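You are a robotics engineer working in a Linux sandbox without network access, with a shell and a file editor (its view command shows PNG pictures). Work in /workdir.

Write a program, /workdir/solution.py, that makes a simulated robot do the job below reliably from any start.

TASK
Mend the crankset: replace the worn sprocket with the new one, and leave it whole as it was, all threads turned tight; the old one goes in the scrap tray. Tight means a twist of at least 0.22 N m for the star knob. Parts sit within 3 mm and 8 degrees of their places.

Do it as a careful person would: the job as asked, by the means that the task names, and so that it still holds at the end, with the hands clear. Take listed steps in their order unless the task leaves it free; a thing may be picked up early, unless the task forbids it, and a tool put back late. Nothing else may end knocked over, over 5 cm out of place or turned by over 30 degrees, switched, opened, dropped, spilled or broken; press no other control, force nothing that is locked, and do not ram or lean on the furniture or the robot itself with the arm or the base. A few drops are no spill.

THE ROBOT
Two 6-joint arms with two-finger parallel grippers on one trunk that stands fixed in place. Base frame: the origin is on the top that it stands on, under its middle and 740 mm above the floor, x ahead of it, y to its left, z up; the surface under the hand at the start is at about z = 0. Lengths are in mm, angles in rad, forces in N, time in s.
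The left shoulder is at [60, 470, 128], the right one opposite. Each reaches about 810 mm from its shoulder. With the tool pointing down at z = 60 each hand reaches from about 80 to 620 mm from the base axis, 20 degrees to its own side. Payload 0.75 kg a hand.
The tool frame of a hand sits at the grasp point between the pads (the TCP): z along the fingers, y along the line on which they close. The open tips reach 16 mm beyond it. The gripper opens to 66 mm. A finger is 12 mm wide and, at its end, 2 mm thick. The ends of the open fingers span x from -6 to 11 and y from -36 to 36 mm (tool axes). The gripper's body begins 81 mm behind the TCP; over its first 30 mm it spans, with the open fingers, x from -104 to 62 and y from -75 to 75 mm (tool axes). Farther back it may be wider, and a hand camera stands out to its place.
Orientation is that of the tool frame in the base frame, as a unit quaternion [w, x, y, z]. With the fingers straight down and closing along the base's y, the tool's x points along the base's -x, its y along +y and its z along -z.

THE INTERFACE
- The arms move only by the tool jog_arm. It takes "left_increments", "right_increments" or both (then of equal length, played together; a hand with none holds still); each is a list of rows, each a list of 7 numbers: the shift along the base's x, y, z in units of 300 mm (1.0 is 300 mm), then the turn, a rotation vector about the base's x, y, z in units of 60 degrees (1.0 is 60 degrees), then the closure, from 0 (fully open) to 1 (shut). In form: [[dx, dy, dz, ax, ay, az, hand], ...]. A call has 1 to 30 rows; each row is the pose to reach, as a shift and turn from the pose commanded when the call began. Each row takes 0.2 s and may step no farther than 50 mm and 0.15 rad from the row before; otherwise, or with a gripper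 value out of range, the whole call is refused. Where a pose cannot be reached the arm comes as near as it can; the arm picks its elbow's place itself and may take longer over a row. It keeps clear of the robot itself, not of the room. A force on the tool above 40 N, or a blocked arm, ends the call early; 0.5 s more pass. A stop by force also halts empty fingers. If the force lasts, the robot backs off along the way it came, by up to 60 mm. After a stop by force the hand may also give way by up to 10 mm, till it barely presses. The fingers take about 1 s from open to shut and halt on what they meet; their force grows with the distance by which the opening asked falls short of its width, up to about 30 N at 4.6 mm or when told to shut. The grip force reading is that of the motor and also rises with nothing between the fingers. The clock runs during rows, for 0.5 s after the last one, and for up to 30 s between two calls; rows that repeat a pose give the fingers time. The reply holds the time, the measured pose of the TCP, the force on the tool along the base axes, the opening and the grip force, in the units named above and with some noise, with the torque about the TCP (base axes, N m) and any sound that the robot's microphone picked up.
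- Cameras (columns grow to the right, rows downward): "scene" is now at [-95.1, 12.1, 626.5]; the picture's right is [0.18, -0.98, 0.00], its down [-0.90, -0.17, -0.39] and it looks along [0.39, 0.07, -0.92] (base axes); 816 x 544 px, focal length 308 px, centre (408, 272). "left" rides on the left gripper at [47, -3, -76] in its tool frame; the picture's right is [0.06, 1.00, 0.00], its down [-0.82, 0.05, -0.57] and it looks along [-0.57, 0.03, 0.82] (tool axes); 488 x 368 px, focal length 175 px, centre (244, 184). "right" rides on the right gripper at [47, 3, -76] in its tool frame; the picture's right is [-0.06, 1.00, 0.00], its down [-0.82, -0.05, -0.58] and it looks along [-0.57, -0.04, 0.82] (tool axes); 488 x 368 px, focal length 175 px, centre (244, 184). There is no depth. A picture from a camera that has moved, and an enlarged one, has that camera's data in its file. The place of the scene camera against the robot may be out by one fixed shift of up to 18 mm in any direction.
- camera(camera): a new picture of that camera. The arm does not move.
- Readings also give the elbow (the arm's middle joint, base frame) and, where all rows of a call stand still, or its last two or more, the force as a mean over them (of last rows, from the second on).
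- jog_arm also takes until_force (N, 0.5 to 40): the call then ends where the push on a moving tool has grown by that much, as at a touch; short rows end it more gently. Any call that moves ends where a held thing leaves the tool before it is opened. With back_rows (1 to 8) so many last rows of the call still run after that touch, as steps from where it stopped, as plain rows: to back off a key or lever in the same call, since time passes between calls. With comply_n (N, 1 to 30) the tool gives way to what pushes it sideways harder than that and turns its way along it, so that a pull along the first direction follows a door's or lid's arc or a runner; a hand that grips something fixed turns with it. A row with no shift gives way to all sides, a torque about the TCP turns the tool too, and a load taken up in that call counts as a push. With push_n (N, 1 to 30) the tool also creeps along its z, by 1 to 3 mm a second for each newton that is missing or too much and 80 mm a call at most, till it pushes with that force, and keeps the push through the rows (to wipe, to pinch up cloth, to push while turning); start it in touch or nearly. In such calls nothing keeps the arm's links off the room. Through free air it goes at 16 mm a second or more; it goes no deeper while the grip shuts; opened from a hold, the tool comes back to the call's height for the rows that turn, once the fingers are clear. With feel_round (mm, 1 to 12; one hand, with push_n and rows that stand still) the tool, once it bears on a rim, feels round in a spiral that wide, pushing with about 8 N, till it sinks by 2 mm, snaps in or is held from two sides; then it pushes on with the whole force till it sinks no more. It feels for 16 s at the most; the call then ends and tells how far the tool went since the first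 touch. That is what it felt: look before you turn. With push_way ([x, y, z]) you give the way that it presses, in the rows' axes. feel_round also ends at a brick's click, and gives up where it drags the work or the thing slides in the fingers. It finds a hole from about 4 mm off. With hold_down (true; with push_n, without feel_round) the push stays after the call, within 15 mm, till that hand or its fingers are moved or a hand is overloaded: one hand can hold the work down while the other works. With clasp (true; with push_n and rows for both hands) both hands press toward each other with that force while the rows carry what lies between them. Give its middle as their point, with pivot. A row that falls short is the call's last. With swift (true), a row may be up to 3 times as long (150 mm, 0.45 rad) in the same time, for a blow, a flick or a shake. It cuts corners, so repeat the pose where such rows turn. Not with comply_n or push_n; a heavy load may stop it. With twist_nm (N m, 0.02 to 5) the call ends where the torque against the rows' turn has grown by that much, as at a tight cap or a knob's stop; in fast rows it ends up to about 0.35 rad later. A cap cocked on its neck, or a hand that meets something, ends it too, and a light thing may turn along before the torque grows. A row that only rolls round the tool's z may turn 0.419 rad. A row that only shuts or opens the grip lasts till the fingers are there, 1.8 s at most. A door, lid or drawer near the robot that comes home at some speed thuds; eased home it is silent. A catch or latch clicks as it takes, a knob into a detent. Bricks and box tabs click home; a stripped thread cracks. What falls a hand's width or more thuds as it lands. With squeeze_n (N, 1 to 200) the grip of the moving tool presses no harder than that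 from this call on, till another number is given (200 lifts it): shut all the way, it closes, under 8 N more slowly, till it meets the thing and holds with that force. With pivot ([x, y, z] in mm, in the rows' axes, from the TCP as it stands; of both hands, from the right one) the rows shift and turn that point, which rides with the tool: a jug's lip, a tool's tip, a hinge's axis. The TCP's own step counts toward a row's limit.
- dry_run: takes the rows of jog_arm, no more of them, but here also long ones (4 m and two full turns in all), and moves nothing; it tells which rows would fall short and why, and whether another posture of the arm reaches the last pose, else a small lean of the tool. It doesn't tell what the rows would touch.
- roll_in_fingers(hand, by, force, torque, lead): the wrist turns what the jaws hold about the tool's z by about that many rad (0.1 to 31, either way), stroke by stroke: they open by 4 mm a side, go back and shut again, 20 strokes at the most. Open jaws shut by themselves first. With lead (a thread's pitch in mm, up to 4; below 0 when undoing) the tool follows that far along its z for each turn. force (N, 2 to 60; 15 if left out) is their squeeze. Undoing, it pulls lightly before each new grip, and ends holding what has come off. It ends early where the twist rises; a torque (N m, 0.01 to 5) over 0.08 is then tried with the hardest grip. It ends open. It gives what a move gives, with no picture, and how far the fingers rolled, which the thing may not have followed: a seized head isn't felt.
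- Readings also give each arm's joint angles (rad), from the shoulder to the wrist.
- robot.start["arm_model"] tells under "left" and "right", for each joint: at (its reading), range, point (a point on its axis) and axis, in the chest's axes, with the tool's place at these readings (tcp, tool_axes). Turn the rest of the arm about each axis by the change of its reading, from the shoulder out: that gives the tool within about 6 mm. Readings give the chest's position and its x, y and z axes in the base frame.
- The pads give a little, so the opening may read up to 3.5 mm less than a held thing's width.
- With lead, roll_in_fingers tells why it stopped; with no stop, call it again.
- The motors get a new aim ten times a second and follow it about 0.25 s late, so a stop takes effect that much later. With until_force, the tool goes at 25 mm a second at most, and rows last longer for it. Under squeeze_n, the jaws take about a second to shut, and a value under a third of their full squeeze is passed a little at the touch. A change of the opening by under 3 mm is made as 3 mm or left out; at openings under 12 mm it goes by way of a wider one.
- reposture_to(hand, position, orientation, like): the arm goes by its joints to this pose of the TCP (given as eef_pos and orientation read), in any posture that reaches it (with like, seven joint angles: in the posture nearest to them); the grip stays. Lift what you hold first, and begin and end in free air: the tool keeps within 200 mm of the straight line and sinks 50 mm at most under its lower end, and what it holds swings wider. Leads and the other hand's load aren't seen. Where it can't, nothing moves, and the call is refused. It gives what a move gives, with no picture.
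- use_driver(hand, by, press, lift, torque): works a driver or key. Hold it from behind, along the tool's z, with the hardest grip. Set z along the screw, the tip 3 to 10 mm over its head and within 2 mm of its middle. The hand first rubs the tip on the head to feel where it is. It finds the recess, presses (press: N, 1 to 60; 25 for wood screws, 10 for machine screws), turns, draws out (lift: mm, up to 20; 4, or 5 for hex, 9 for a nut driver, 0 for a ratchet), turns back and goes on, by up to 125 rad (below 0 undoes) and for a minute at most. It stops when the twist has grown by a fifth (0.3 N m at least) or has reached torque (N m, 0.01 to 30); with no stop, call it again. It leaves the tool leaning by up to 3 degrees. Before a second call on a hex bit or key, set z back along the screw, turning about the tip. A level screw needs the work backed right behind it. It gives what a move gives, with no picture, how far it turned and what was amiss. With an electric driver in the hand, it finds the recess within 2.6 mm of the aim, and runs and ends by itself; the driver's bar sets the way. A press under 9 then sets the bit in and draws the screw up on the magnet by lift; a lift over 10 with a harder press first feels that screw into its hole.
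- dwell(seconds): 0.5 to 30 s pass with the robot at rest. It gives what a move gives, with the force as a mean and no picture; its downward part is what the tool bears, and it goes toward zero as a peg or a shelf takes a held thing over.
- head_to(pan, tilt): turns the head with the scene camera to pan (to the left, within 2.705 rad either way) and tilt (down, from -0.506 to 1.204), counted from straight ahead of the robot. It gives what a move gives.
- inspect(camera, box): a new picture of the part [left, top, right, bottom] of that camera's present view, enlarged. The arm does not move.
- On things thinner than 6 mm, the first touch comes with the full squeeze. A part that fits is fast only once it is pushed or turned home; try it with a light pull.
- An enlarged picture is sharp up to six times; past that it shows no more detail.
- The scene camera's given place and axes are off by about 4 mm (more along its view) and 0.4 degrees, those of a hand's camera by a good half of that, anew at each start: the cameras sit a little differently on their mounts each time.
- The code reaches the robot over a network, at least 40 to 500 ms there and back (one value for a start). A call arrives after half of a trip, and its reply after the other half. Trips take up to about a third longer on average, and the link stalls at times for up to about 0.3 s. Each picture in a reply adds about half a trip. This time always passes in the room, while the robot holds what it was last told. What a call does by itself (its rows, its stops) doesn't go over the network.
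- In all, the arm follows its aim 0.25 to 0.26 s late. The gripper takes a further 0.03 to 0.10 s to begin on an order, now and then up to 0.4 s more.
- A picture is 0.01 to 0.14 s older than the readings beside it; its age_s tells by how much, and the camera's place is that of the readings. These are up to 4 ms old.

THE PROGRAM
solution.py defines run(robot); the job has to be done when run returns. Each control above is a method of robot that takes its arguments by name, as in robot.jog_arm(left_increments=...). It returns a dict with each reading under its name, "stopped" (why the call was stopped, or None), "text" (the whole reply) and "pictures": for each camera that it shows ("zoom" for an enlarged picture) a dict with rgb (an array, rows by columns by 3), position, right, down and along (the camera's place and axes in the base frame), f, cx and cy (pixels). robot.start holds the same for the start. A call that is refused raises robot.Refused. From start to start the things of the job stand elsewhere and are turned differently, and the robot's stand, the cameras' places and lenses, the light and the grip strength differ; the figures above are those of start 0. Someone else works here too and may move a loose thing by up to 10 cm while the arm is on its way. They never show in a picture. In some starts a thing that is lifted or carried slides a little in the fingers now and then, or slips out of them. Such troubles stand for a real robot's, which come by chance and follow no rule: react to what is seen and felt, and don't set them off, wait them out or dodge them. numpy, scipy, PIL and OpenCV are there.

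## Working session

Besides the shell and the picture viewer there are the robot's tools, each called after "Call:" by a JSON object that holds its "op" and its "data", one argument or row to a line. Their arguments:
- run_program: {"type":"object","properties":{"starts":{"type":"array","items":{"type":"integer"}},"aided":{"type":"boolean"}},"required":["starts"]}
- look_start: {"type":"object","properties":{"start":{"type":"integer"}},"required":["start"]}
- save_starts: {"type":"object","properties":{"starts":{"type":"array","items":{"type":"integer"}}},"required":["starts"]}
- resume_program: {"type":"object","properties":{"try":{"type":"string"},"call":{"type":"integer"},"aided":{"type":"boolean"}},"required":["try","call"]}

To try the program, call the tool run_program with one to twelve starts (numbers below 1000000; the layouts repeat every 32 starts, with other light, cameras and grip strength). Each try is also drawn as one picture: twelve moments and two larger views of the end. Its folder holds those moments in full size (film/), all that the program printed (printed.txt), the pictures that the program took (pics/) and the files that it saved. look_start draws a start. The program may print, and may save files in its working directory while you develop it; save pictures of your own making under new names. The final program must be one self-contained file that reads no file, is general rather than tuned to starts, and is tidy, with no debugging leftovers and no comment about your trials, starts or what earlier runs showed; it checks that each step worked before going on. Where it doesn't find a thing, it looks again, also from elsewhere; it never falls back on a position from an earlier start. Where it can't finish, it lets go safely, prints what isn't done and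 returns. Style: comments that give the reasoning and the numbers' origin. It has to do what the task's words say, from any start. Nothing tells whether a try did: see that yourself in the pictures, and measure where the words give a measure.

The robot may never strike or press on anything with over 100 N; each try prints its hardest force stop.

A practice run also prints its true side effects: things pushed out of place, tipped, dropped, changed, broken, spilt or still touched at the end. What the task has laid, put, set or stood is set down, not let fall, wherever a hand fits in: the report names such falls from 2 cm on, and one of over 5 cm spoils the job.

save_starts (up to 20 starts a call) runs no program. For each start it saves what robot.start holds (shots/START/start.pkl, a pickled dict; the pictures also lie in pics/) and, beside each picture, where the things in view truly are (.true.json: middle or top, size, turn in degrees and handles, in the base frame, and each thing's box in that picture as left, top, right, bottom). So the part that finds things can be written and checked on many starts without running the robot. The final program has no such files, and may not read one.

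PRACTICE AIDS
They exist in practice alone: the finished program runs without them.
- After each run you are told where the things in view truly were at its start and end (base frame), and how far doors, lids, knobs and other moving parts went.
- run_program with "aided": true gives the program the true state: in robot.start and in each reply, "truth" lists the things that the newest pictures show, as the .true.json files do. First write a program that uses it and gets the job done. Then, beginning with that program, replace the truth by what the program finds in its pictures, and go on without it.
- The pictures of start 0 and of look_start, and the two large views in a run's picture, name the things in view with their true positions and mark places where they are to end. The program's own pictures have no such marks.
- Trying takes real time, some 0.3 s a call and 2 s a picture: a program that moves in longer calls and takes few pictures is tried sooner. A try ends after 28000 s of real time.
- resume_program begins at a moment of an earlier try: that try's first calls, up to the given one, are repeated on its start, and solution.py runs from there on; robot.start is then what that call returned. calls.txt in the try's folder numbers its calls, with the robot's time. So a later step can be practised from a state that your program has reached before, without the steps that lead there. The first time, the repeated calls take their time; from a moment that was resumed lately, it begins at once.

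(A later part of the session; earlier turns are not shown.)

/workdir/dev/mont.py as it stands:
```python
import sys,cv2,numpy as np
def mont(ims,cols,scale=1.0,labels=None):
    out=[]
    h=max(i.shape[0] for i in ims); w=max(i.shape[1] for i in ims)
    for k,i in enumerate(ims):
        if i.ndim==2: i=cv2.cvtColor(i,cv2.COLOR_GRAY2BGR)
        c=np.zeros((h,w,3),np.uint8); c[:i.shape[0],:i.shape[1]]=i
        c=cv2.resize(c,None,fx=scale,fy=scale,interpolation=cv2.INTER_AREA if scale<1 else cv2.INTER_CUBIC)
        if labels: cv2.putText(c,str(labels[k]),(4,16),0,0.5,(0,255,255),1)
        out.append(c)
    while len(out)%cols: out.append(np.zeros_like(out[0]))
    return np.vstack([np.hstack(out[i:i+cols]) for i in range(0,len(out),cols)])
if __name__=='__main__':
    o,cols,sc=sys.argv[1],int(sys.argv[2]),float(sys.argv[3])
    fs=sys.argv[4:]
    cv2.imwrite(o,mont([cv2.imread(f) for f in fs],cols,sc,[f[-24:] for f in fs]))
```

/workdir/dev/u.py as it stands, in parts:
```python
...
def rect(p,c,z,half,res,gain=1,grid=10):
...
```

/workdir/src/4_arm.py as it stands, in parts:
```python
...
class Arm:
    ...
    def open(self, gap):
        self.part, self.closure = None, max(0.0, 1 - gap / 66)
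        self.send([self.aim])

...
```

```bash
        """Go to H and correct until the TCP, or the held part's hole, is `within` mm sideways."""
        point = self.in_hand[:3, 3] if self.part else (0, 0, 0)
        goal = apply(H, point)[:2]
        if norm((H - self.hand())[:3, 3]) > 3 or norm(rotvec(inv(H) @ self.hand())) > 0.02:
            self.move(H, step=step, free=free)
        for attempt in range(6):
            change = self.joints_for(H, self.q) - self.q
            # The sticky joints are left alone when nearly right, and more so with each attempt.
            change[abs(change) < (1 + 0.5 * attempt) * np.array([0, 3, 3, 4, 0, 4]) / 1000] = 0
            if norm(apply(self.hand(), point)[:2] - goal) < within and not change[[1, 2, 3, 5]].any():
                break
            change = self.sideways(self.q + change, goal, point) - self.q
            self.follow([self.q + change * (abs(change) > 0.0004)], free, eagerness=100)
        note("    reach", attempt, dev_err(self.hand(), H), self.force.round())  #DEV

    def lower(self, H, push=2.5):
        """Sink toward H, never aiming more than `push` mm (about 3 N each) below the hand.
        Tell whether it got there; if not, the hand stays pressing on what stopped it."""
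        while True:
            z = self.hand()[2, 3]
            if z < H[2, 3] + 1.5:
                return True
            step = min(push, z - H[2, 3] + 0.5)
            self.move(at_height(H, z - step), step=3, free=False)
            note("    lower", round(step, 1), dev_err(self.hand(), H), self.force.round())  #DEV
            if z - self.hand()[2, 3] < 0.3 * step:
                return False

    def roll(self, angle, rate=0.3, **options):
        """Turn the last joint alone, anticlockwise seen from above, at `rate` rad a row."""
        turns = np.linspace(0, angle, int(np.ceil(abs(angle) / rate)) + 1)[1:]
        return self.send([self.aim + np.r_[np.zeros(5), t] for t in [*turns, angle]], **options)

    def open(self, gap):
        self.part, self.closure = None, max(0.0, 1 - gap / 66)
        self.send([self.aim])

    def shut(self, **options):
        self.closure = 1.0
        self.send([self.aim] * 2, **options)

    # ----------------------------------------------------------------- calibration

    def find_aim(self):
        """Find the commanded pose, which rows count from but no reading tells. Needs free air.

        A fading shake leaves every joint in the middle of its friction band. Of the lean that
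        then remains, the part that turns with the hand is an error of `aim`; the rest is sag.
        """
        swing = np.array([8, 25, 18, 12, 16, 8]) / 1000
        middle = np.clip(self.q[5], 1 - ROLL_LIMIT, ROLL_LIMIT - 1)
        system, leans = [], []
        for roll in (middle - 1, middle + 1):
            self.roll(roll - self.aim[5])
            self.send([self.aim + swing * (-1) ** k * (1 - k / 13) for k in range(14) for _ in range(2)])
            commanded = self.forward(self.aim)[0][:3, :3]
            system.append(np.hstack([commanded[:2, :2], np.eye(2)]))
            leans += list(rotvec(self.forward(self.q)[0][:3, :3] @ commanded.T)[:2])
        error = np.r_[np.linalg.solve(np.vstack(system), leans)[:2], 0]
        self.aim = self.inverse(self.forward(self.aim)[0] @ pose(axes=rotation(error)), self.aim)
        self.band[:, 0] = self.aim - self.q
        self.aim_known = True
        note("aim", error * 1e3, self.band.T * 1e3)  #DEV

    def seat_camera(self):
        """Measure the camera's place against the fingertips that it sees."""
        tips = finger_outline(self.gap)
        view = self.look(apply(self.hand(), np.vstack([1.2 * tips[:, :3] + [x, 0, 0] for x in (-10, 10)])))
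        view.pose, view.open[3:-3, 3:-3] = self.mount, 1
        T = search(view, lambda eye: tips, [np.eye(4)], 6)
        T, quality = refine([view], lambda eye: tips, T, [5, 5, 5, 0.001, 0.001, 0.001], reaches=(6, 4, 3, 2, 2))
        note("seat", -T[:3, 3], quality)  #DEV
        if quality > 0.5:
            self.errors[6:9] = -T[:3, 3]
        return quality > 0.5

    def calibrate(self, sightings, guess, yaw_doubt):
        """Fit the arm's errors to sightings (q, pose in the camera's frame) of one thing that
        lies level on the bench, and give that thing's pose."""
        expected = np.r_[np.zeros(6), self.errors[6:9], np.zeros(9)]
        sizes = np.r_[ERROR_SIZES, 15, 15, 1, yaw_doubt]

        def thing(x):
            return pose(x[14:17]) @ guess @ pose(yaw=x[17])

        def misses(x):
            rows = []
            for q, seen in sightings:
                miss = pose([0, 0, -80]) @ inv(thing(x)) @ self.camera(q, x) @ seen @ pose([0, 0, 80])
                rows += [miss[:3, 3] / 0.25, rotvec(miss) / 0.002]     # a sighting's own scatter
            return np.concatenate(rows + [(x - expected) / sizes])
        x = least_squares(misses, np.r_[self.errors, np.zeros(4)], x_scale=sizes, loss="soft_l1", f_scale=2).x
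        self.errors = x[:14]
        note("calib", np.degrees(x[:6]), x[6:9], thing(x)[:3, 3], np.degrees(yaw_of(thing(x))).round(1), "rms", misses(x)[:-18].std().round(2))  #DEV
        return thing(x)


class Room:
    """The heights of all that stands on the bench, to keep the hands clear of it."""

    def __init__(self, cylinders, card):
        self.heights = np.where(card, 270.0, 0.0)
        for x, y, r, top in sorted(cylinders, key=lambda c: c[3]):
            row, column = cell_of((x, y))
            cv2.circle(self.heights, (int(column), int(row)), int(round(r / CELL)), float(top), -1)
        self.distances = {}

    def clearance(self, shape, xy, yaw, z):
        """Least sideways gap between a hand's cylinders and all that comes within 5 mm under them."""
        ahead = np.stack([np.cos(yaw), np.sin(yaw)], -1)
        least = np.inf
        for x, y, r, bottom in shape:
            level = max(0, 4 * int((z + bottom - 5) // 4))
            if level not in self.distances:
                self.distances[level] = distance_to(self.heights > level)
            centre = xy + x * ahead + y * ahead[..., ::-1] * [-1, 1]
            least = np.minimum(least, self.distances[level][cell_of(centre)] - r)
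        return least


E
cat > 5_job.py <<'E'
# --------------------------------------------------------------------------------- job

STROKE = 2 * np.pi / 3      # one turn of the wrist on the knob: two of its six lobes
GOOD = 0.6                  # share of matching edge points from which a fit is believed


def around(T, radius, top):
    """Points round a thing, to frame it in a picture."""
    return apply(T, np.vstack([ring(radius, z, 12)[:, :3] for z in (0, top)]))


class Job:
    def __init__(self, robot):
        self.robot = robot
        self.parts = make_parts()
        self.knob, self.crank, self.spacer, self.worn, self.new, self.tray = self.parts
        self.arms = [Arm(robot, side) for side in ("left", "right")]
        self.main = self.helper = None      # the arm at the crankset, and the other one
        self.stand = None                   # the stand's pose
        self.scene = None                   # the latest picture of the scene camera
        self.scene_shift = np.zeros(3)      # of that camera against the main arm
        self.bare = None
        self.card = np.zeros(GRID.shape[:2], bool)
        self.to_do = ["take the worn sprocket off", "fit the new sprocket", "put the spacer back",
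                      "put the crank back", "screw the star knob tight",
                      "put the worn sprocket in the scrap tray"]

    def stack(self):
        return [part for part in self.parts if part.place == "shaft"]

    def seated(self, part):
        part.place, part.pose = "shaft", self.stand @ pose([0, 0, part.seat])

    # -------------------------------------------------------------- finding things

    def look_at_scene(self, points=None):
        if points is None:
            view = self.scene = View(self.robot.camera(camera="scene")["pictures"]["scene"])
        else:
            box = self.scene.box_round(points, most=4)
            view = View(self.robot.inspect(camera="scene", box=box)["pictures"]["zoom"])
        view.pose[:3, 3] += self.scene_shift
        dev_look(None, view)  #DEV
        return view

    def find_crankset(self):
        """A red knob over a rusty disc, with an orange handle 100 mm off, that fits the outline."""
        stack = [self.worn, self.spacer, self.crank, self.knob]

        def outline(eye):
            crank, knob = [part.outline(eye - [0, 0, part.seat]) + [0, 0, part.seat, 0, 0, 0]
                           for part in (self.crank, self.knob)]
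            return np.vstack([stand_outline(stack)(eye), crank[crank[:, 0] > 30], knob[::2]])
        for pan in (0.0, 0.4, -0.4):
            self.robot.head_to(pan=pan, tilt=1.2)
            scene = self.look_at_scene()
            knobs, handles, discs = [TopView(scene, part.seat + part.colour[2][2]).patches(*part.colour[:2])
                                     for part in (self.knob, self.crank, self.worn)]
            trios = [(norm(k - d) + abs(norm(h - d) - 100), *(k + d) / 2, *(h - d))
                     for k in knobs for h in handles for d in discs]
            for _, x, y, dx, dy in sorted(trios)[:2]:
                guess = pose([x, y, 0], yaw=np.arctan2(dy, dx))
                view = self.look_at_scene(around(guess, 100, 130))
                T = search(view, outline, [guess @ pose(yaw=a) for a in np.linspace(-0.3, 0.3, 15)], 30)
                T, quality = refine([view], outline, T, [20, 20, 20, 0.003, 0.003, 0.1])
                note("crankset", T[:3, 3], np.degrees(yaw_of(T)), quality)  #DEV
                if quality > GOOD:
                    self.scene_shift[2] -= T[2, 3]
                    self.stand = pose([*T[:2, 3], 0], yaw=yaw_of(T))
                    for part in stack:
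                        self.seated(part)
                    return
        raise GiveUp("the crankset was not found")

    def spot(self, part, view, enlarge):
        """Look for a part on the bench: by its colour, then by its outline in an enlargement."""
        colour, radius, patch = part.colour
        for x, y in TopView(view, patch[2]).patches(colour, radius, ~self.card):
            turns = np.arange(0, part.period, 0.1 if part in (self.knob, self.spacer) else 0.05)
            guesses = [pose([x, y, 0], yaw=a) @ pose([-patch[0], 0, 0]) for a in turns]
            if any(other is not part and other.colour[0] == colour and other.place in ("bench", "shaft")
                   and other.pose is not None and norm(apply(other.pose, other.colour[2])[:2] - [x, y]) < 15
                   for other in self.parts):
                continue
            close = enlarge(around(pose([x, y, 0]), radius + patch[0] + 25, 30))
            T = search(close, part.outline, guesses, 20)
            T, quality = refine([close], part.outline, T, [20, 20, 5, 0.01, 0.01, 0.1], at_height(T, 0))
            note("spot", part.name, T[:3, 3], np.degrees(yaw_of(T)).round(), round(quality, 2))  #DEV
            if quality > GOOD and abs(T[2, 3]) < 15:
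                part.place, part.pose = "bench", pose([*T[:2, 3], 0], yaw=yaw_of(T))
                return True
        return False

    def still_there(self, part, view):
        colour, radius, patch = part.colour
        x, y, z = apply(part.pose, patch)
        return any(norm(found - [x, y]) < 15 for found in TopView(view, z).patches(colour, radius, ~self.card))

    def survey(self):
        """With the arms out of the way, note the bare bench and any part that has been moved."""
        for arm in self.arms:
            self.withdraw(arm)
        scene = self.look_at_scene()
        for part in self.parts:
            if part.place == "bench" and (part.pose is None or not self.still_there(part, scene)):
                self.spot(part, scene, self.look_at_scene)
        steel = norm(GRID - self.stand[:2, 3], axis=2) < 100
        if self.new.pose is not None:
            steel |= norm(GRID - self.new.pose[:2, 3], axis=2) < 65
        self.card = TopView(scene, 0).white_sheets(steel)
        self.bare = TopView(scene, 0, blur=1.5).bare()

    def find(self, part):
        """Find a part anew: with the scene camera, then with the hand's from several places."""
        part.place, part.pose = "bench", None
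        self.survey()
        for pan in (0.5, -0.5, 0.0):
            if part.pose is None or pan == 0.0:
                self.robot.head_to(pan=pan, tilt=1.2)
            if part.pose is None:
                self.spot(part, self.look_at_scene(), self.look_at_scene)
        arm = self.main
        for yaw in np.arange(6) * np.pi / 3:
            H = self.stand @ downward([0, 0, 230], yaw)
            if part.pose is None and arm.reaches(H[:2, 3], yaw_of(H)):
                arm.open(66)
                self.travel(arm, H)
                self.spot(part, arm.look(), arm.look)
        if part.pose is None:
            raise GiveUp(f"the {part.name} was not found upright on the bench")

    def locate(self, arm, part):
        """Measure a part on the bench from close above, where the arm's own error cancels."""
        view = arm.look(apply(part.pose, np.vstack([part.hull() + d for d in ring(20, 0, 4)[:, :3]])))
        turns = np.arange(-0.5, 0.5, 0.05 if part in (self.knob, self.spacer) else 0.03) * min(part.period, np.pi / 2)
        if part is self.crank:
            turns = np.linspace(-0.2, 0.2, 15)
        T = search(view, part.outline, [part.pose @ pose(yaw=a) for a in turns], 20)
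        T, quality = refine([view], part.outline, T, [20, 20, 3, 0.015, 0.015, 0.1], at_height(T, part.pose[2, 3]))
        note("  locate", part.name, T[:3, 3], dev_err(T, part.pose), round(quality, 2), dev_true(part))  #DEV
        if quality > GOOD:
            part.pose = T
        return quality > GOOD

    def measure_grip(self, arm):
        """Measure how the part sits in the fingers, for it may have slid."""
        part, guess = arm.part, arm.held()
        view = arm.look(apply(guess, np.vstack([part.hull() + d for d in ring(8, 0, 4)[:, :3]])))
        turns = [0] if part is not self.crank else np.linspace(-0.24, 0.24, 13)
        T = search(view, part.outline, [arm.hand() @ pose(axes=rotation([0, a, 0])) @ arm.in_hand for a in turns], 5)
        lean = 0.01 if part in (self.knob, self.spacer) else 0.1
        T, quality = refine([view], part.outline, T, [3, 3, 3, lean, lean, 0.1], guess, pivot=part.grip * [1, 1, 0.6])
        note("  grip", part.name, dev_err(T, guess), (inv(arm.hand()) @ T)[:3, 3], round(quality, 2), arm.gap, dev_true(part))  #DEV
        if quality > GOOD:
            arm.in_hand = inv(arm.hand()) @ T
        return quality > GOOD

    def sight_stand(self, arm):
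        """Trim away what error the arm has here, by the stand as it now shows."""
        view = arm.look(apply(self.stand, rectangle(58, 78, 8, 2, 0)[:, :3]))
        if arm.part:
            for x, y, r, bottom, top in arm.part.body:
                view.cover(around(arm.held() @ pose([x, y, bottom]), r + 1.5, top - bottom))
        T, quality = refine([view], stand_outline(self.stack()), self.stand,
                            [1, 1, 1, 0.005, 0.005, 0.005], pivot=(0, 0, 130), reaches=(10, 7, 5, 3, 2, 2))
        note("  stand", dev_err(T @ pose([0, 0, 104]), self.stand @ pose([0, 0, 104])), round(quality, 2))  #DEV
        if quality > GOOD:
            arm.trim = self.stand @ inv(T) @ arm.trim

    def calibrate(self, arm, outline, thing, above, yaw_doubt):
        """Calibrate an arm on a thing from poses round `above`, and give the thing's pose."""
        arm.open(66)
        self.travel(arm, raised(above, 60))
        arm.find_aim()
        inward = (arm.shoulder - above[:3, 3]) * [1, 1, 0]
        inward *= 30 / norm(inward)
        sightings, guess, seated = [], thing, False
        for shift, yaw in (((0, 0, 60), 0), ((0, 0, 15), 0.7), (inward + [0, 0, 25], -0.7), ((0, 0, 0), 0)):
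            arm.move(downward(above[:3, 3] + shift, yaw_of(above) + yaw))
            seated = seated or arm.seat_camera()
            view = arm.look(around(thing, 105, 0))
            turns = [0] if sightings else np.linspace(-0.15, 0.15, 7)
            T = search(view, outline, [thing @ pose(yaw=a) for a in turns], 15 if sightings else 45)
            T, quality = refine([view], outline, T, [20, 20, 20, 0.1, 0.1, 0.1], reaches=(10, 8, 6, 4, 3, 2, 2))
            note("sighting", round(quality, 2))  #DEV
            if quality > GOOD:
                sightings.append((arm.q, inv(view.pose) @ T))
                thing = arm.calibrate(sightings, guess, yaw_doubt)
        arm.calibrated = len(sightings) >= 2
        return thing

    # -------------------------------------------------------------------- planning

    def room(self, without=None, complete=False):
        """The obstacles; with `complete`, also the space that the rebuilt crankset will take."""
        # The trunk is a pole that leans backward from its foot; the arms stand on feet of their own.
        cylinders = [(0, 0, 56, 12), (0, 0, 34, 230)] + [(x, 0, 34, 700) for x in (-40, -80, -120, -160)]
        for x, y, _ in (arm.shoulder for arm in self.arms):
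            cylinders += [(x, y, 105, 30), (x, y, 65, 200), (x - 140, y, 60, 90)]
        bodies = [(self.stand, [(x, y, 30, 0, 11) for x in (-28, 0, 28) for y in (-48, -16, 16, 48)]),
                  (self.stand, [(0, 0, 48, 0, 36), (0, 0, 9, 0, STUD_TOP)])]
        bodies += [(part.pose, part.body) for part in self.parts
                   if part is not without and part.place != "hand" and part.pose is not None]
        if complete:
            bodies += [(raised(self.stand, part.seat), part.body) for part in (self.new, self.crank, self.knob)]
        for T, body in bodies:
            for x, y, r, _, top in body:
                x, y, top = apply(T, (x, y, top))
                cylinders.append((x, y, r, top))
        return Room(cylinders, self.card)

    def travel(self, arm, goal):
        """Go up, across and down to a hand pose, as low as keeps clear of everything."""
        start, room, shape = arm.hand(), self.room(), arm.shape()

        def clearance(poses, z):
            return room.clearance(shape, np.array([H[:2, 3] for H in poses]),
                                  np.array([yaw_of(H) for H in poses]), z - 5).min()
        # An end may lie close to the card or the pole; the way need not be clearer than that.
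        enough = min(12, clearance([start, goal], 200) - 4)
        lowest, ways = max(start[2, 3], goal[2, 3]), []
        for z in np.arange(lowest, max(lowest, 325) + 1, 12):
            for via in ([], [self.stand @ downward((0, 0, 0), 0)] if arm is self.main else [arm.rest]):
                corners = [at_height(H, z) for H in [start, *via, goal]]
                if z == lowest or all(arm.reaches(H[:2, 3], z=z - 30) for H in corners):
                    poses = [H for a, b in zip(corners, corners[1:]) for H in arm.path(a, b, 12)]
                    ways.append((min(clearance(poses, z), enough), corners))
            if max(way[0] for way in ways) >= enough:
                break
        corners = max(ways, key=lambda way: way[0])[1]
        note("  travel", goal[:3, 3].round(), np.degrees(yaw_of(goal)).round(), "z", corners[0][2, 3].round(), len(corners), round(max(way[0] for way in ways)), round(enough))  #DEV
        for _ in range(2):
            if arm.move(*corners, goal):
                return
            corners = [raised(arm.hand(), 40), at_height(goal, max(arm.hand()[2, 3] + 40, goal[2, 3]))]
        raise GiveUp(f"the {arm.side} arm's way is blocked")

    def withdraw(self, arm):
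        """Take the hand back in front of its shoulder, where it hides nothing."""
        if apart(arm.hand(), arm.rest) > 120 or arm.hand()[2, 3] < 250:
            roll = np.clip(arm.polar(arm.hand())[3], -ROLL_LIMIT, ROLL_LIMIT)
            self.travel(arm, downward(arm.rest[:3, 3], roll))
        if arm.calibrated and not arm.aim_known:
            arm.find_aim()

    def grasp_for(self, arm, part):
        """The hand's pose on a part on the bench. Round parts allow any turn: take the roomiest."""
        place = apply(part.pose, part.grip)
        if part is self.crank:
            yaws = np.array([yaw_of(part.pose)])
        else:
            yaws = yaw_of(part.pose) + np.arange(24) * np.pi / 12
        room = self.room(without=part).clearance(arm.shape(part.width + 20), place[:2], yaws, place[2])
        score = np.minimum(room, 20) - 4 * abs(wrap(yaws - yaw_of(part.pose), part.period))
        score -= 2 * abs(wrap(yaws - yaw_of(arm.hand()))) + 1000 * ~arm.reaches(place, yaws)
        note("  grasp room", room[score.argmax()].round())  #DEV
        return downward(place, yaws[score.argmax()])

    def free_spot(self, arm, part, between=False):
        """A pose for the part on bare bench, with room for the hand that holds it square.
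        With `between`, both arms should reach it; without, that space is left free."""
        room = self.room(without=part, complete=True)
        xy = GRID[::3, ::3].reshape(-1, 2)
        xy = xy[arm.reaches(xy, z=140) & self.bare[cell_of(xy)]][:, None]
        yaws = np.arange(12) * np.pi / 6
        load = [(x - part.grip[0], y, r, -part.grip[2]) for x, y, r, _, _ in part.body]
        gap = room.clearance(arm.shape(part.width + 20) + load, xy, yaws, part.grip[2])
        margin = Room([], ~self.bare).clearance(load, xy, yaws, part.grip[2])
        least = np.minimum(gap, margin + 4)
        score = 4 * np.minimum(least, 12) + np.minimum(least, 35) - 3 * abs(wrap(yaws - yaw_of(self.stand)))
        stretch = norm(xy - arm.shoulder[:2], axis=2)
        score -= 0.03 * norm(xy - self.stand[:2, 3], axis=2) + 0.3 * np.maximum(230 - stretch, 0)
        shared = (self.helper if arm is self.main else self.main).reaches(xy, z=150)
        score += 45 * shared if between else -0.2 * np.maximum(150 - abs(xy[..., 1]), 0)
        score -= 1000 * ~(arm.reaches(xy, yaws + 0.3) & arm.reaches(xy, yaws - 0.3))
        i, j = np.unravel_index(score.argmax(), score.shape)
        note("spot for", part.name, xy[i, 0], np.degrees(yaws[j]).round(), gap[i, j].round(), margin[i, j].round())  #DEV
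        if least[i, j] < 2:
            raise GiveUp(f"there is no room on the bench for the {part.name}")
        return pose([*xy[i, 0], 0], yaw=yaws[j]) @ pose([-part.grip[0], 0, 0])

    # -------------------------------------------------------------------- handling

    def grasp(self, arm, part):
        """Shut the fingers; tell whether they hold something of the part's width."""
        arm.shut()
        note("  shut", part.name, arm.gap, arm.force.round())  #DEV
        if abs(arm.gap + 1 - part.width) > 4:
            return False
        arm.part, arm.in_hand, part.place = part, inv(arm.hand()) @ part.pose, "hand"
        arm.in_hand[1, 3] -= apply(arm.in_hand, part.grip)[1]       # the fingers centre it
        return True

    def release(self, arm, place):
        part = arm.part
        part.place, part.pose = place, arm.held()
        arm.move(arm.hand(), free=False)        # ease off first, or the hand springs down
        arm.open(part.width + 16)
        arm.move(raised(arm.hand(), 45), step=10)

    def pick_up(self, arm, part):
        for _ in range(6):
            H = self.grasp_for(arm, part)
            arm.closure = 1 - (part.width + 20) / 66
            self.travel(arm, raised(H, 50))
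            if not self.locate(arm, part):
                self.find(part)
                continue
            goal = downward(apply(part.pose, part.grip), yaw_of(part.pose if part is self.crank else H))
            if apart(goal, H) > 15:
                continue
            arm.reach(raised(goal, 28), within=1.5)
            arm.reach(goal, step=6)
            if self.grasp(arm, part):
                arm.move(raised(arm.hand(), 25), step=6)
                return
            arm.open(part.width + 20)
            arm.move(raised(arm.hand(), 45), step=10)
        raise GiveUp(f"the {part.name} could not be picked up")

    def set_down(self, arm, spot, place="bench"):
        """Lower the held part onto a spot till it bears, and let go."""
        part = arm.part
        self.measure_grip(arm)
        turn = 0 if part is self.crank else yaw_of(arm.held()) - yaw_of(arm.hand())
        H = spot @ pose(yaw=turn) @ inv(arm.in_hand)
        self.travel(arm, raised(H, 45 if place == "tray" else 20))
        arm.reach(raised(H, 6), within=2, step=6)
        arm.lower(raised(H, -6))
        self.release(arm, place)
        part.pose = pose([*part.pose[:2, 3], spot[2, 3]], yaw=yaw_of(part.pose))
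        return self.locate(arm, part)

    def take_off(self, part):
        """Draw the topmost part up off the shaft."""
        arm = self.main
        H = self.stand @ downward(part.grip + [0, 0, part.seat], 0)
        for _ in range(3):
            arm.closure = 1 - (part.width + 20) / 66
            self.travel(arm, at_height(H, 160))
            self.sight_stand(arm)
            arm.reach(raised(H, 25), within=1.5)
            arm.reach(H, within=0.5, step=6)
            if self.grasp(arm, part):
                arm.move(raised(H, STUD_TOP + 12 - part.seat), step=4, free=False)
                return
            arm.open(part.width + 20)
        raise GiveUp(f"the {part.name} could not be gripped on the shaft")

    def over_shaft(self, yaw=0.0):
        """Bring the held part over the stud and measure it there. Give the function from the
        height of its underside to the hand's pose that lines it up with the shaft."""
        arm, part = self.main, self.main.part

        def lined_up(z):
            turn = yaw_of(arm.held()) - yaw_of(arm.hand()) + yaw
            if part is not self.knob:
                turn -= wrap(turn, part.period)
            return self.stand @ pose([0, 0, z], yaw=turn) @ inv(arm.in_hand)
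        self.travel(arm, lined_up(STUD_TOP + 22))
        self.measure_grip(arm)
        arm.reach(lined_up(STUD_TOP + 6))
        self.sight_stand(arm)
        self.measure_grip(arm)
        return lined_up

    def wiggle(self, arm, H, size):
        """While pressing, lead the hole once round a circle of `size` mm and rock it about its axis."""
        hole = arm.in_hand[:3, 3]
        base = arm.joints_for(at_height(H, arm.hand()[2, 3] - 2), arm.q)
        path = []
        for a in np.arange(11) * np.pi / 5:
            rocked = base + np.r_[np.zeros(5), 0.035 * size * np.sin(2.5 * a)]
            path.append(arm.sideways(rocked, apply(H, hole)[:2] + size * np.array([np.cos(a), np.sin(a)]), hole))
        arm.follow(path + [base], free=False)
        note("    wiggle", size, dev_err(arm.hand(), H), arm.force.round())  #DEV

    def put_on(self, part):
        """Slide the held part down the square shaft to its seat."""
        arm = self.main
        for _ in range(4):
            lined_up = self.over_shaft()
            arm.reach(lined_up(STUD_TOP + 3), within=0.5)
            arm.reach(lined_up(SHOULDER + 2.5), within=0.25, step=3)
            seat, sizes = lined_up(part.seat), [0.5, 0.9, 1.3, 1.8, 2.4]
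            note("  shoulder at", SHOULDER - part.seat)  #DEV
            while not arm.lower(lined_up(SHOULDER - 7)) and sizes:
                self.wiggle(arm, seat, sizes.pop(0))
            if part is self.crank:
                self.measure_grip(arm)
            if arm.held()[2, 3] < SHOULDER - 3:
                arm.lower(raised(seat, 2), push=6)
                arm.lower(raised(seat, -3))
                self.measure_grip(arm)
                note("  seated", arm.held()[2, 3] - part.seat)  #DEV
                if arm.held()[2, 3] < part.seat + 3:
                    self.release(arm, "shaft")
                    self.locate(arm, part)
                    return
            arm.move(raised(arm.hand(), STUD_TOP + 12 - arm.held()[2, 3]), step=4, free=False)
        raise GiveUp(f"the {part.name} would not go onto the shaft")

    # ------------------------------------------------------------------------ knob

    def knob_window(self):
        """The middle of the wrist's strokes, turned away from pole and card."""
        middles = np.array([0, 0.25, -0.25, 0.5, -0.5])
        yaws = yaw_of(self.stand) + middles[:, None] + np.linspace(-0.5, 0.5, 9) * STROKE
        xy = self.stand[:2, 3]
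        room = self.room(without=self.knob).clearance(self.main.shape(54), xy, yaws, 180)
        return middles[(np.minimum(room, 20) - 1000 * ~self.main.reaches(xy, yaws)).min(1).argmax()]

    def comes_up(self, arm):
        """Pull lightly on the knob. If the thread holds it, go back to where the hand was."""
        aim, z = arm.aim, arm.hand()[2, 3]
        arm.move(raised(arm.hand(), 4), step=2, free=False)
        note("    pull", (arm.hand()[2, 3] - z).round(1), arm.force.round())  #DEV
        if arm.hand()[2, 3] - z > 2.2:
            return True
        arm.send([aim])
        return False

    def unscrew_knob(self):
        arm, knob = self.main, self.knob
        start = self.knob_window() - STROKE / 2

        def on_knob(strokes):
            return self.stand @ downward(knob.grip + [0, 0, knob.seat + min(strokes * PITCH / 3, 9)], start)
        arm.closure = 1 - 54 / 66
        self.travel(arm, raised(on_knob(0), 45))
        arm.reach(raised(on_knob(0), 28), within=1.5)
        for strokes in range(36):       # the stud's 10 mm allow 24 strokes at the most
            if strokes % 3 == 0:
                arm.reach(on_knob(strokes), within=0.5, step=6)
            arm.shut()
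            arm.roll(STROKE)
            note("  undo", strokes, arm.gap, dev_err(arm.hand(), on_knob(strokes))[:5], arm.force.round(), arm.twist)  #DEV
            if strokes >= 14 and self.comes_up(arm):
                knob.pose = pose(arm.hand()[:3, 3] - knob.grip, yaw=self.knob_yaw)
                self.grasp(arm, knob)
                arm.move(raised(arm.hand(), 15), step=4, free=False)
                return
            arm.open(54)
            arm.roll(-STROKE, 0.38)
        raise GiveUp("the star knob did not come off")

    def screw_on_knob(self):
        arm, knob = self.main, self.knob
        start = self.knob_window() + STROKE / 2
        for _ in range(6):
            lined_up = self.over_shaft(start)
            arm.reach(lined_up(STUD_TOP + 2.5), within=0.25, step=3)
            arm.lower(lined_up(knob.seat))
            base, hole = arm.joints_for(raised(arm.hand(), -2), arm.q), arm.in_hand[:3, 3]
            arm.follow([arm.sideways(base - np.r_[np.zeros(5), a], self.stand[:2, 3], hole)
                        for a in np.linspace(0, STROKE, 17)], free=False)
            note("  started", arm.held()[:3, 3] - self.stand[:3, 3], arm.force.round(), arm.twist)  #DEV
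            if not self.comes_up(arm):
                break
            arm.move(raised(arm.hand(), 15), step=4, free=False)
        else:
            raise GiveUp("the star knob's thread did not take")
        z = arm.held()[2, 3]
        self.seated(knob)
        for strokes in range(1, 30):
            arm.open(54)
            arm.roll(wrap(yaw_of(self.stand) + start - yaw_of(arm.hand())), 0.38)
            H = self.stand @ downward(knob.grip + [0, 0, max(knob.seat, z - strokes * PITCH / 3)], start)
            if strokes % 3 == 1:
                arm.reach(H, within=0.5, step=6)
            arm.shut()
            if strokes < 15:
                arm.roll(-STROKE)
                note("  do up", strokes, arm.gap, dev_err(arm.hand(), H)[:5], arm.force.round(), arm.twist, ((arm.aim - arm.q)[5] * 1e3).round(1))  #DEV
            else:
                for k in range(14):
                    arm.roll(-STROKE / 14, 0.08)
                    note("  tighten", strokes, k, arm.gap, arm.force.round(), arm.twist, ((arm.aim - arm.q)[5] * 1e3).round(1))  #DEV
                    if arm.twist > 0.45:
                        break
            if arm.twist > 0.45:
                arm.open(54)
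                arm.move(raised(arm.hand(), 45), step=10)
                return
        raise GiveUp("the star knob did not come tight")

    # -------------------------------------------------------------------- sequence

    def done(self):
        self.to_do.pop(0)

    def work(self):
        self.find_crankset()
        self.main, self.helper = sorted(self.arms, key=lambda arm: norm(arm.shoulder - self.stand[:3, 3]))
        arm = self.main
        self.survey()
        for part in (self.new, self.tray):
            if part.pose is None:
                self.find(part)
        stand = self.calibrate(arm, stand_outline(self.stack()), self.stand, self.stand @ downward([0, 0, 178], 0), 0.015)
        if not arm.calibrated:
            raise GiveUp("the hand's camera did not find the crankset")
        shift = (stand - self.stand)[:3, 3]
        self.scene_shift += shift
        self.stand = stand
        for part in self.parts:
            part.pose = pose(shift) @ part.pose
        for part in self.stack():
            self.seated(part)
        self.locate(arm, self.knob)
        self.knob_yaw = yaw_of(self.knob.pose)
        for part in (self.knob, self.crank, self.spacer, self.worn):
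            self.survey()
            spot = self.free_spot(arm, part, between=part is self.worn)
            note("== take", part.name)  #DEV
            if part is self.knob:
                self.unscrew_knob()
            else:
                self.take_off(part)
            self.set_down(arm, spot)
        self.done()
        for part in (self.new, self.spacer, self.crank, self.knob):
            note("== fit", part.name)  #DEV
            self.pick_up(arm, part)
            if part is self.knob:
                self.screw_on_knob()
            else:
                self.put_on(part)
            self.done()
        note("== scrap")  #DEV
        self.survey()
        if not self.helper.reaches(self.worn.pose[:2, 3], z=130):
            spot = self.free_spot(arm, self.worn, between=True)
            self.pick_up(arm, self.worn)
            self.set_down(arm, spot)
            self.survey()
        arm = self.helper
        above = at_height(self.grasp_for(arm, self.worn), 80)
        self.worn.pose = self.calibrate(arm, self.worn.outline, self.worn.pose, above, 0.03)
        self.pick_up(arm, self.worn)
        yaw = yaw_of(arm.hand())
        self.set_down(arm, pose([*self.tray.pose[:2, 3], TRAY_FLOOR], yaw=yaw), "tray")
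        self.done()
        self.survey()


def run(robot):
    job = Job(robot)
    try:
        job.work()
    except (GiveUp, Lost) as reason:
        print(f"Stopped: {reason!r}. Not done: {'; '.join(job.to_do)}.")
E
cat > ../dev/wrap.py <<'E'


# ---- development wrapper
import pickle, traceback, time
np.set_printoptions(suppress=True, linewidth=170, precision=1)
LOG = []; TRUTH = {}; NOW = [0]; PICS = [None]
class Logged:
    def __init__(s, r):
        s.r = r; s.start = r.start; s.Refused = r.Refused; s.add('start', {}, r.start)
    def add(s, n, k, r):
        q = {a: b for a, b in r.items() if a != 'pictures'}
        q['pictures'] = {c: {a: (b if a != 'rgb' else cv2.imencode('.png', b)[1]) for a, b in p.items()} for c, p in r.get('pictures', {}).items()}
        LOG.append((n, k, q, {}))
        if q['pictures']: PICS[0] = len(LOG) - 1; TRUTH.clear()
        for t in r.get('truth') or []:
            if 'centre' in t: TRUTH[t['name']] = t
        NOW[0] = r.get('time_s', NOW[0])
        for l in r.get('text', '').splitlines():
            if any(w in l.lower() for w in ('sound', 'thud', 'crack', 'click', 'heard')): note('SOUND', l[:150])
    def __getattr__(s, n):
        f = getattr(s.r, n)
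        def g(**k):
            r = f(**k); s.add(n, k, r); return r
        return g
def note(*a):
    with open('out.txt', 'a') as f: print(len(LOG) - 1, *a, file=f)
def dev_err(A, H): return np.r_[A[:3, 3] - H[:3, 3], np.degrees(rotvec(A[:3, :3] @ H[:3, :3].T))].round(1)
def dev_true(part): return ' '.join(f"T{t['centre']},{t['yaw']},{t['tilt']}" for n, t in TRUTH.items() if part.name in n)
def dev_look(arm, view):
    view.index = len(LOG) - 1
    LOG[-1][3].update(T=view.pose.copy(), open=np.packbits(view.open), fits=[])
    if arm: LOG[-1][3].update(H=arm.hand(), gap=arm.gap, G=arm.in_hand if arm.part else None, part=arm.part and arm.part.name)
def dev_fit(matches, T, good):
    k = 0
    for view, points, *_ in matches:
        if hasattr(view, 'index'): LOG[view.index][3]['fits'].append((T, view.pixels(apply(T, points)), good[k:k + len(points)]))
        k += len(points)
run0 = run
def run(robot):
    t = time.process_time()
    try: run0(Logged(robot))
    except Exception: note(traceback.format_exc()); print(traceback.format_exc()[-400:])
    finally:
        pickle.dump(LOG, open('log.pkl', 'wb')); print('calls', len(LOG), 'time', NOW[0], 'cpu', round(time.process_time() - t))
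E
cat > ../dev/build.sh <<'E'
cd /workdir
if [ "$1" = final ]; then cat src/[1-5]_*.py | grep -v '#DEV' > solution.py; else cat src/[1-5]_*.py dev/wrap.py $1 > solution.py; fi
python3 -c "import ast;ast.parse(open('/workdir/solution.py').read())"; wc -l solution.py
E
bash ../dev/build.sh; cd ../dev; cat > t14.py <<'E'
# offline check of scene analysis and spot planning, with enlargements made from the start picture
from u import *
exec(open('/workdir/solution.py').read())
def note(*a): OUT.append(' '.join(str(x) for x in a))
class Fake:
    Refused=Exception
    def __init__(s,st): s.start=st
    def head_to(s,**k): return {}
    def camera(s,camera): return dict(pictures=s.start['pictures'])
    def inspect(s,camera,box):
        p=dict(s.start['pictures'][camera]); l,t,r,b=box; k=2
        p['rgb']=cv2.resize(p['rgb'][t:b,l:r],None,fx=k,fy=k,interpolation=cv2.INTER_CUBIC); p['f']*=k; p['cx']=(p['cx']-l)*k; p['cy']=(p['cy']-t)*k
        return dict(pictures=dict(zoom=p))
ims=[]
for s in map(int,sys.argv[1:]):
    OUT=[]; j=Job(Logged(Fake(pickle.load(open(f'/workdir/shots/{s}/start.pkl','rb'))))); j.withdraw=lambda a:None
    try:
        j.find_crankset(); j.main,j.helper=sorted(j.arms,key=lambda arm: norm(arm.shoulder-j.stand[:3,3])); j.survey()
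        for p in (j.knob,j.crank,j.spacer,j.worn): p.pose=j.free_spot(j.main,p,p is j.worn); p.place='bench'
    except GiveUp as e: OUT.append(repr(e))
    print(s,' | '.join(OUT).replace('spot for ','').replace('sprocket',''))
    h=j.room().heights; im=np.dstack([np.clip(np.sqrt(h)*12+60*(h>0),0,255)]*3).astype('uint8'); im[j.bare&(h==0),1]=90; ims.append(im[::-1,::-1][40:280,60:380])
cv2.imwrite('m.png',mont(ims,6,.8,sys.argv[1:]))
E
time python3 t14.py 0 1 2 8 9 11 14 15 20 21 22 27
```

```text
1421 solution.py
0 crankset [ 151.6 -151.     7.8] -179.6795285726527 0.7933579335793358 | spot new  [ 401.3 -228.8    1.5] 74.0 0.26 | spot new  [  19.7 -213.1    2.7] 41.0 0.96 | spot scrap tray [135.8 259.4   0.1] 0.0 0.51 | spot scrap tray [ 137.9 -171.7   -0.2] 26.0 0.21 | star knob [ 237. -282.] 180.0 38.0 36.0 | crank [ 273. -381.] 150.0 43.0 93.0 | spacer [ 372. -471.] 180.0 39.0 109.0 | worn  [183.  15.] 180.0 36.0 62.0
1 crankset [ 45.8 245.7   3.3] -0.03594675217681692 0.875968992248062 | spot new  [149.5  -4.1   6.5] 86.0 0.89 | spot scrap tray [  71.5 -158.5  -13.1] -0.0 1.0 | star knob [210. 159.] 0.0 36.0 41.0 | crank [-114.  294.] 0.0 39.0 56.0 | spacer [-213.  357.] 330.0 39.0 62.0 | worn  [-78. 654.] 0.0 42.0 35.0
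2 crankset [ 57.2 247.2  -0.2] 0.528955388568585 0.8571428571428571 | spot new  [160.2  85.8   6.8] 35.0 0.9 | spot scrap tray [  83.8 -151.9    0. ] 0.0 0.5 | star knob [228. 186.] 0.0 35.0 41.0 | crank [-114.  636.] 0.0 36.0 60.0 | spacer [246. 609.] 0.0 96.0 32.0 | worn  [219. -30.] 0.0 27.0 15.0
8 crankset [ 156.3 -239.3   -3.1] -179.29068060129907 0.772 | spot new  [152.5 -31.5   3.4] 8.0 0.96 | spot scrap tray [139.4 169.5  -3. ] -4.0 0.49 | spot scrap tray [ 144.7 -262.2   -1.9] 23.0 0.22 | spot scrap tray [ 338.5 -105.4   -3. ] -178.0 0.6 | star knob [ 309. -282.] 180.0 35.0 34.0 | crank [  12. -147.] 150.0 35.0 32.0 | spacer [ 273. -381.] 150.0 42.0 52.0 | worn  [ 318. -471.] 180.0 37.0 89.0
9 crankset [ -3.5 188.    6.7] -0.21901326707436497 0.7991967871485943 | spot new  [-186.7  182.5    0.4] 22.0 0.14 | spot new  [151.6 239.   -1.2] 23.0 0.73 | spot scrap tray [  15.5 -221.2   -9.7] -0.0 0.72 | star knob [-105.  285.] 0.0 37.0 58.0 | crank [-186.  339.] 90.0 29.0 25.0 | spacer [174. 123.] 0.0 35.0 37.0 | worn  [138.  33.] 0.0 33.0 30.0
11 crankset [ 96.  184.8  11. ] 0.01844517323715888 0.7713178294573644 | spot new  [253.8 105.   -2. ] 27.0 0.85 | spot scrap tray [ 120.  -216.9  -14. ] -0.0 1.0 | star knob [-33. 258.] 0.0 34.0 77.0 | crank [228. 312.] 0.0 49.0 29.0 | spacer [282. 438.] 0.0 36.0 32.0 | worn  [147.  15.] 0.0 38.0 43.0
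14 crankset [ -3.4 246.6   9.1] -0.3759553570998027 0.7714285714285715 | spot new  [127.8 126.6   5.5] 86.0 0.87 | spot scrap tray [  14.6 -162.3   -8.4] -0.0 0.79 | star knob [-150.  303.] 0.0 39.0 33.0 | crank [-105.  132.] 330.0 26.0 36.0 | spacer [183. 213.] 30.0 31.0 26.0 | worn  [138.  -3.] 0.0 28.0 29.0
15 crankset [ 151.9 -247.9    8.3] 179.76193129450277 0.649402390438247 | spot new  [  24.7 -174.9    3.5] 1.0 0.92 | spot scrap tray [134.7 156.2  -1.8] -0.0 0.97 | star knob [ 309. -318.] 150.0 36.0 35.0 | crank [ 291. -471.] 180.0 56.0 51.0 | spacer [ 273. -381.] 240.0 39.0 40.0 | worn  [156. -66.] 180.0 39.0 51.0
20 crankset [153.1 152.    2.6] 0.021502523567042794 0.9285714285714286 | spot new  [270.4  27.    8.2] 12.0 0.82 | spot scrap tray [ 255.1 -150.2  -10.7] 92.0 0.91 | star knob [ 39. 231.] 0.0 37.0 53.0 | crank [237. 285.] 0.0 37.0 49.0 | spacer [-33. 213.] 0.0 40.0 83.0 | worn  [138.  -3.] 0.0 28.0 25.0
21 crankset [ 143.  -146.8    2.7] -179.78296374028295 0.6967509025270758 | spot new  [   7.6 -184.8    2.5] 43.0 0.88 | spot scrap tray [123.3 256.7  -7.4] 0.0 0.85 | star knob [ 273. -345.] 210.0 39.0 82.0 | crank [ 291. -471.] 180.0 56.0 63.0 | spacer [ 336. -381.] 150.0 38.0 107.0 | worn  [138.  51.] 150.0 38.0 31.0
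22 crankset [ 54.3 139.4  10.5] -0.0145283806952838 0.88 | spot new  [180.6 261.3   2.9] 28.0 0.9 | spot scrap tray [  79.5 -260.2   -2.5] 90.0 0.64 | star knob [-42. 249.] 0.0 36.0 69.0 | crank [-96. 312.] 0.0 27.0 23.0 | spacer [246. 357.] 0.0 36.0 30.0 | worn  [165.   6.] 0.0 36.0 39.0
27 crankset [ -5.2 136.9  10.4] -0.07940000523885873 0.8185185185185185 | spot new  [141.6 119.9   2.5] 24.0 0.61 | spot scrap tray [  19.9 -260.9   -0.4] 90.0 0.51 | spot scrap tray [-35.6 118.    1.2] 0.0 0.44 | star knob [-105.  240.] 0.0 38.0 64.0 | crank [129. 249.] 0.0 37.0 34.0 | spacer [-168.  294.] 0.0 35.0 41.0 | worn  [138. -39.] 0.0 36.0 34.0
real	0m15.714s
user	0m15.657s
sys	0m0.208s
```

View /workdir/dev/m.png

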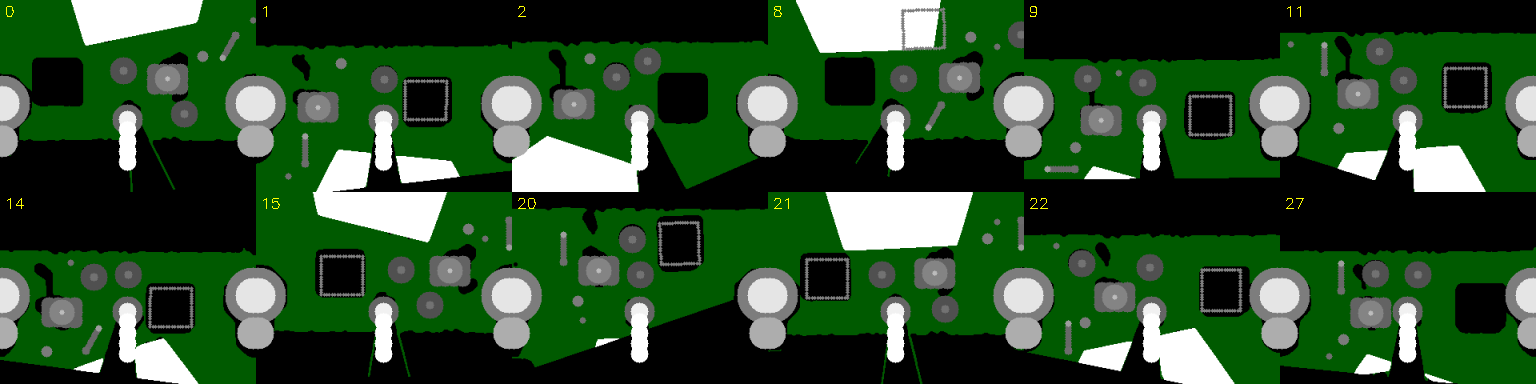

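```bash
cd /workdir/dev && wc -l ../src/*; ls ../runs/004_start0/pics/*.png | head -12; cat > t15.py <<'E'
from u import *
ims=[]
for s,c in ((0,(130,260)),(4,(120,-210)),(6,(120,-210)),(22,(70,-260))):
    p=pickle.load(open(f'/workdir/shots/{s}/start.pkl','rb'))['pictures']['scene']; p={k:np.array(v) for k,v in p.items()}
    for z in (0,32): ims.append(rect(p,c,z,110,.55,1.5,10))
cv2.imwrite('m.png',mont(ims,4))
E
python3 t15.py
```

```text
   82 ../src/1_geometry.py
  180 ../src/2_shapes.py
  210 ../src/3_vision.py
  353 ../src/4_arm.py
  552 ../src/5_job.py
 1377 total
../runs/004_start0/pics/000_left.png
../runs/004_start0/pics/000_right.png
../runs/004_start0/pics/000_scene.png
../runs/004_start0/pics/001_zoom.png
../runs/004_start0/pics/002_zoom.png
../runs/004_start0/pics/003_zoom.png
../runs/004_start0/pics/004_zoom.png
../runs/004_start0/pics/005_zoom.png
../runs/004_start0/pics/006_zoom.png
../runs/004_start0/pics/007_zoom.png
../runs/004_start0/pics/013_right.png
../runs/004_start0/pics/014_zoom.png
```

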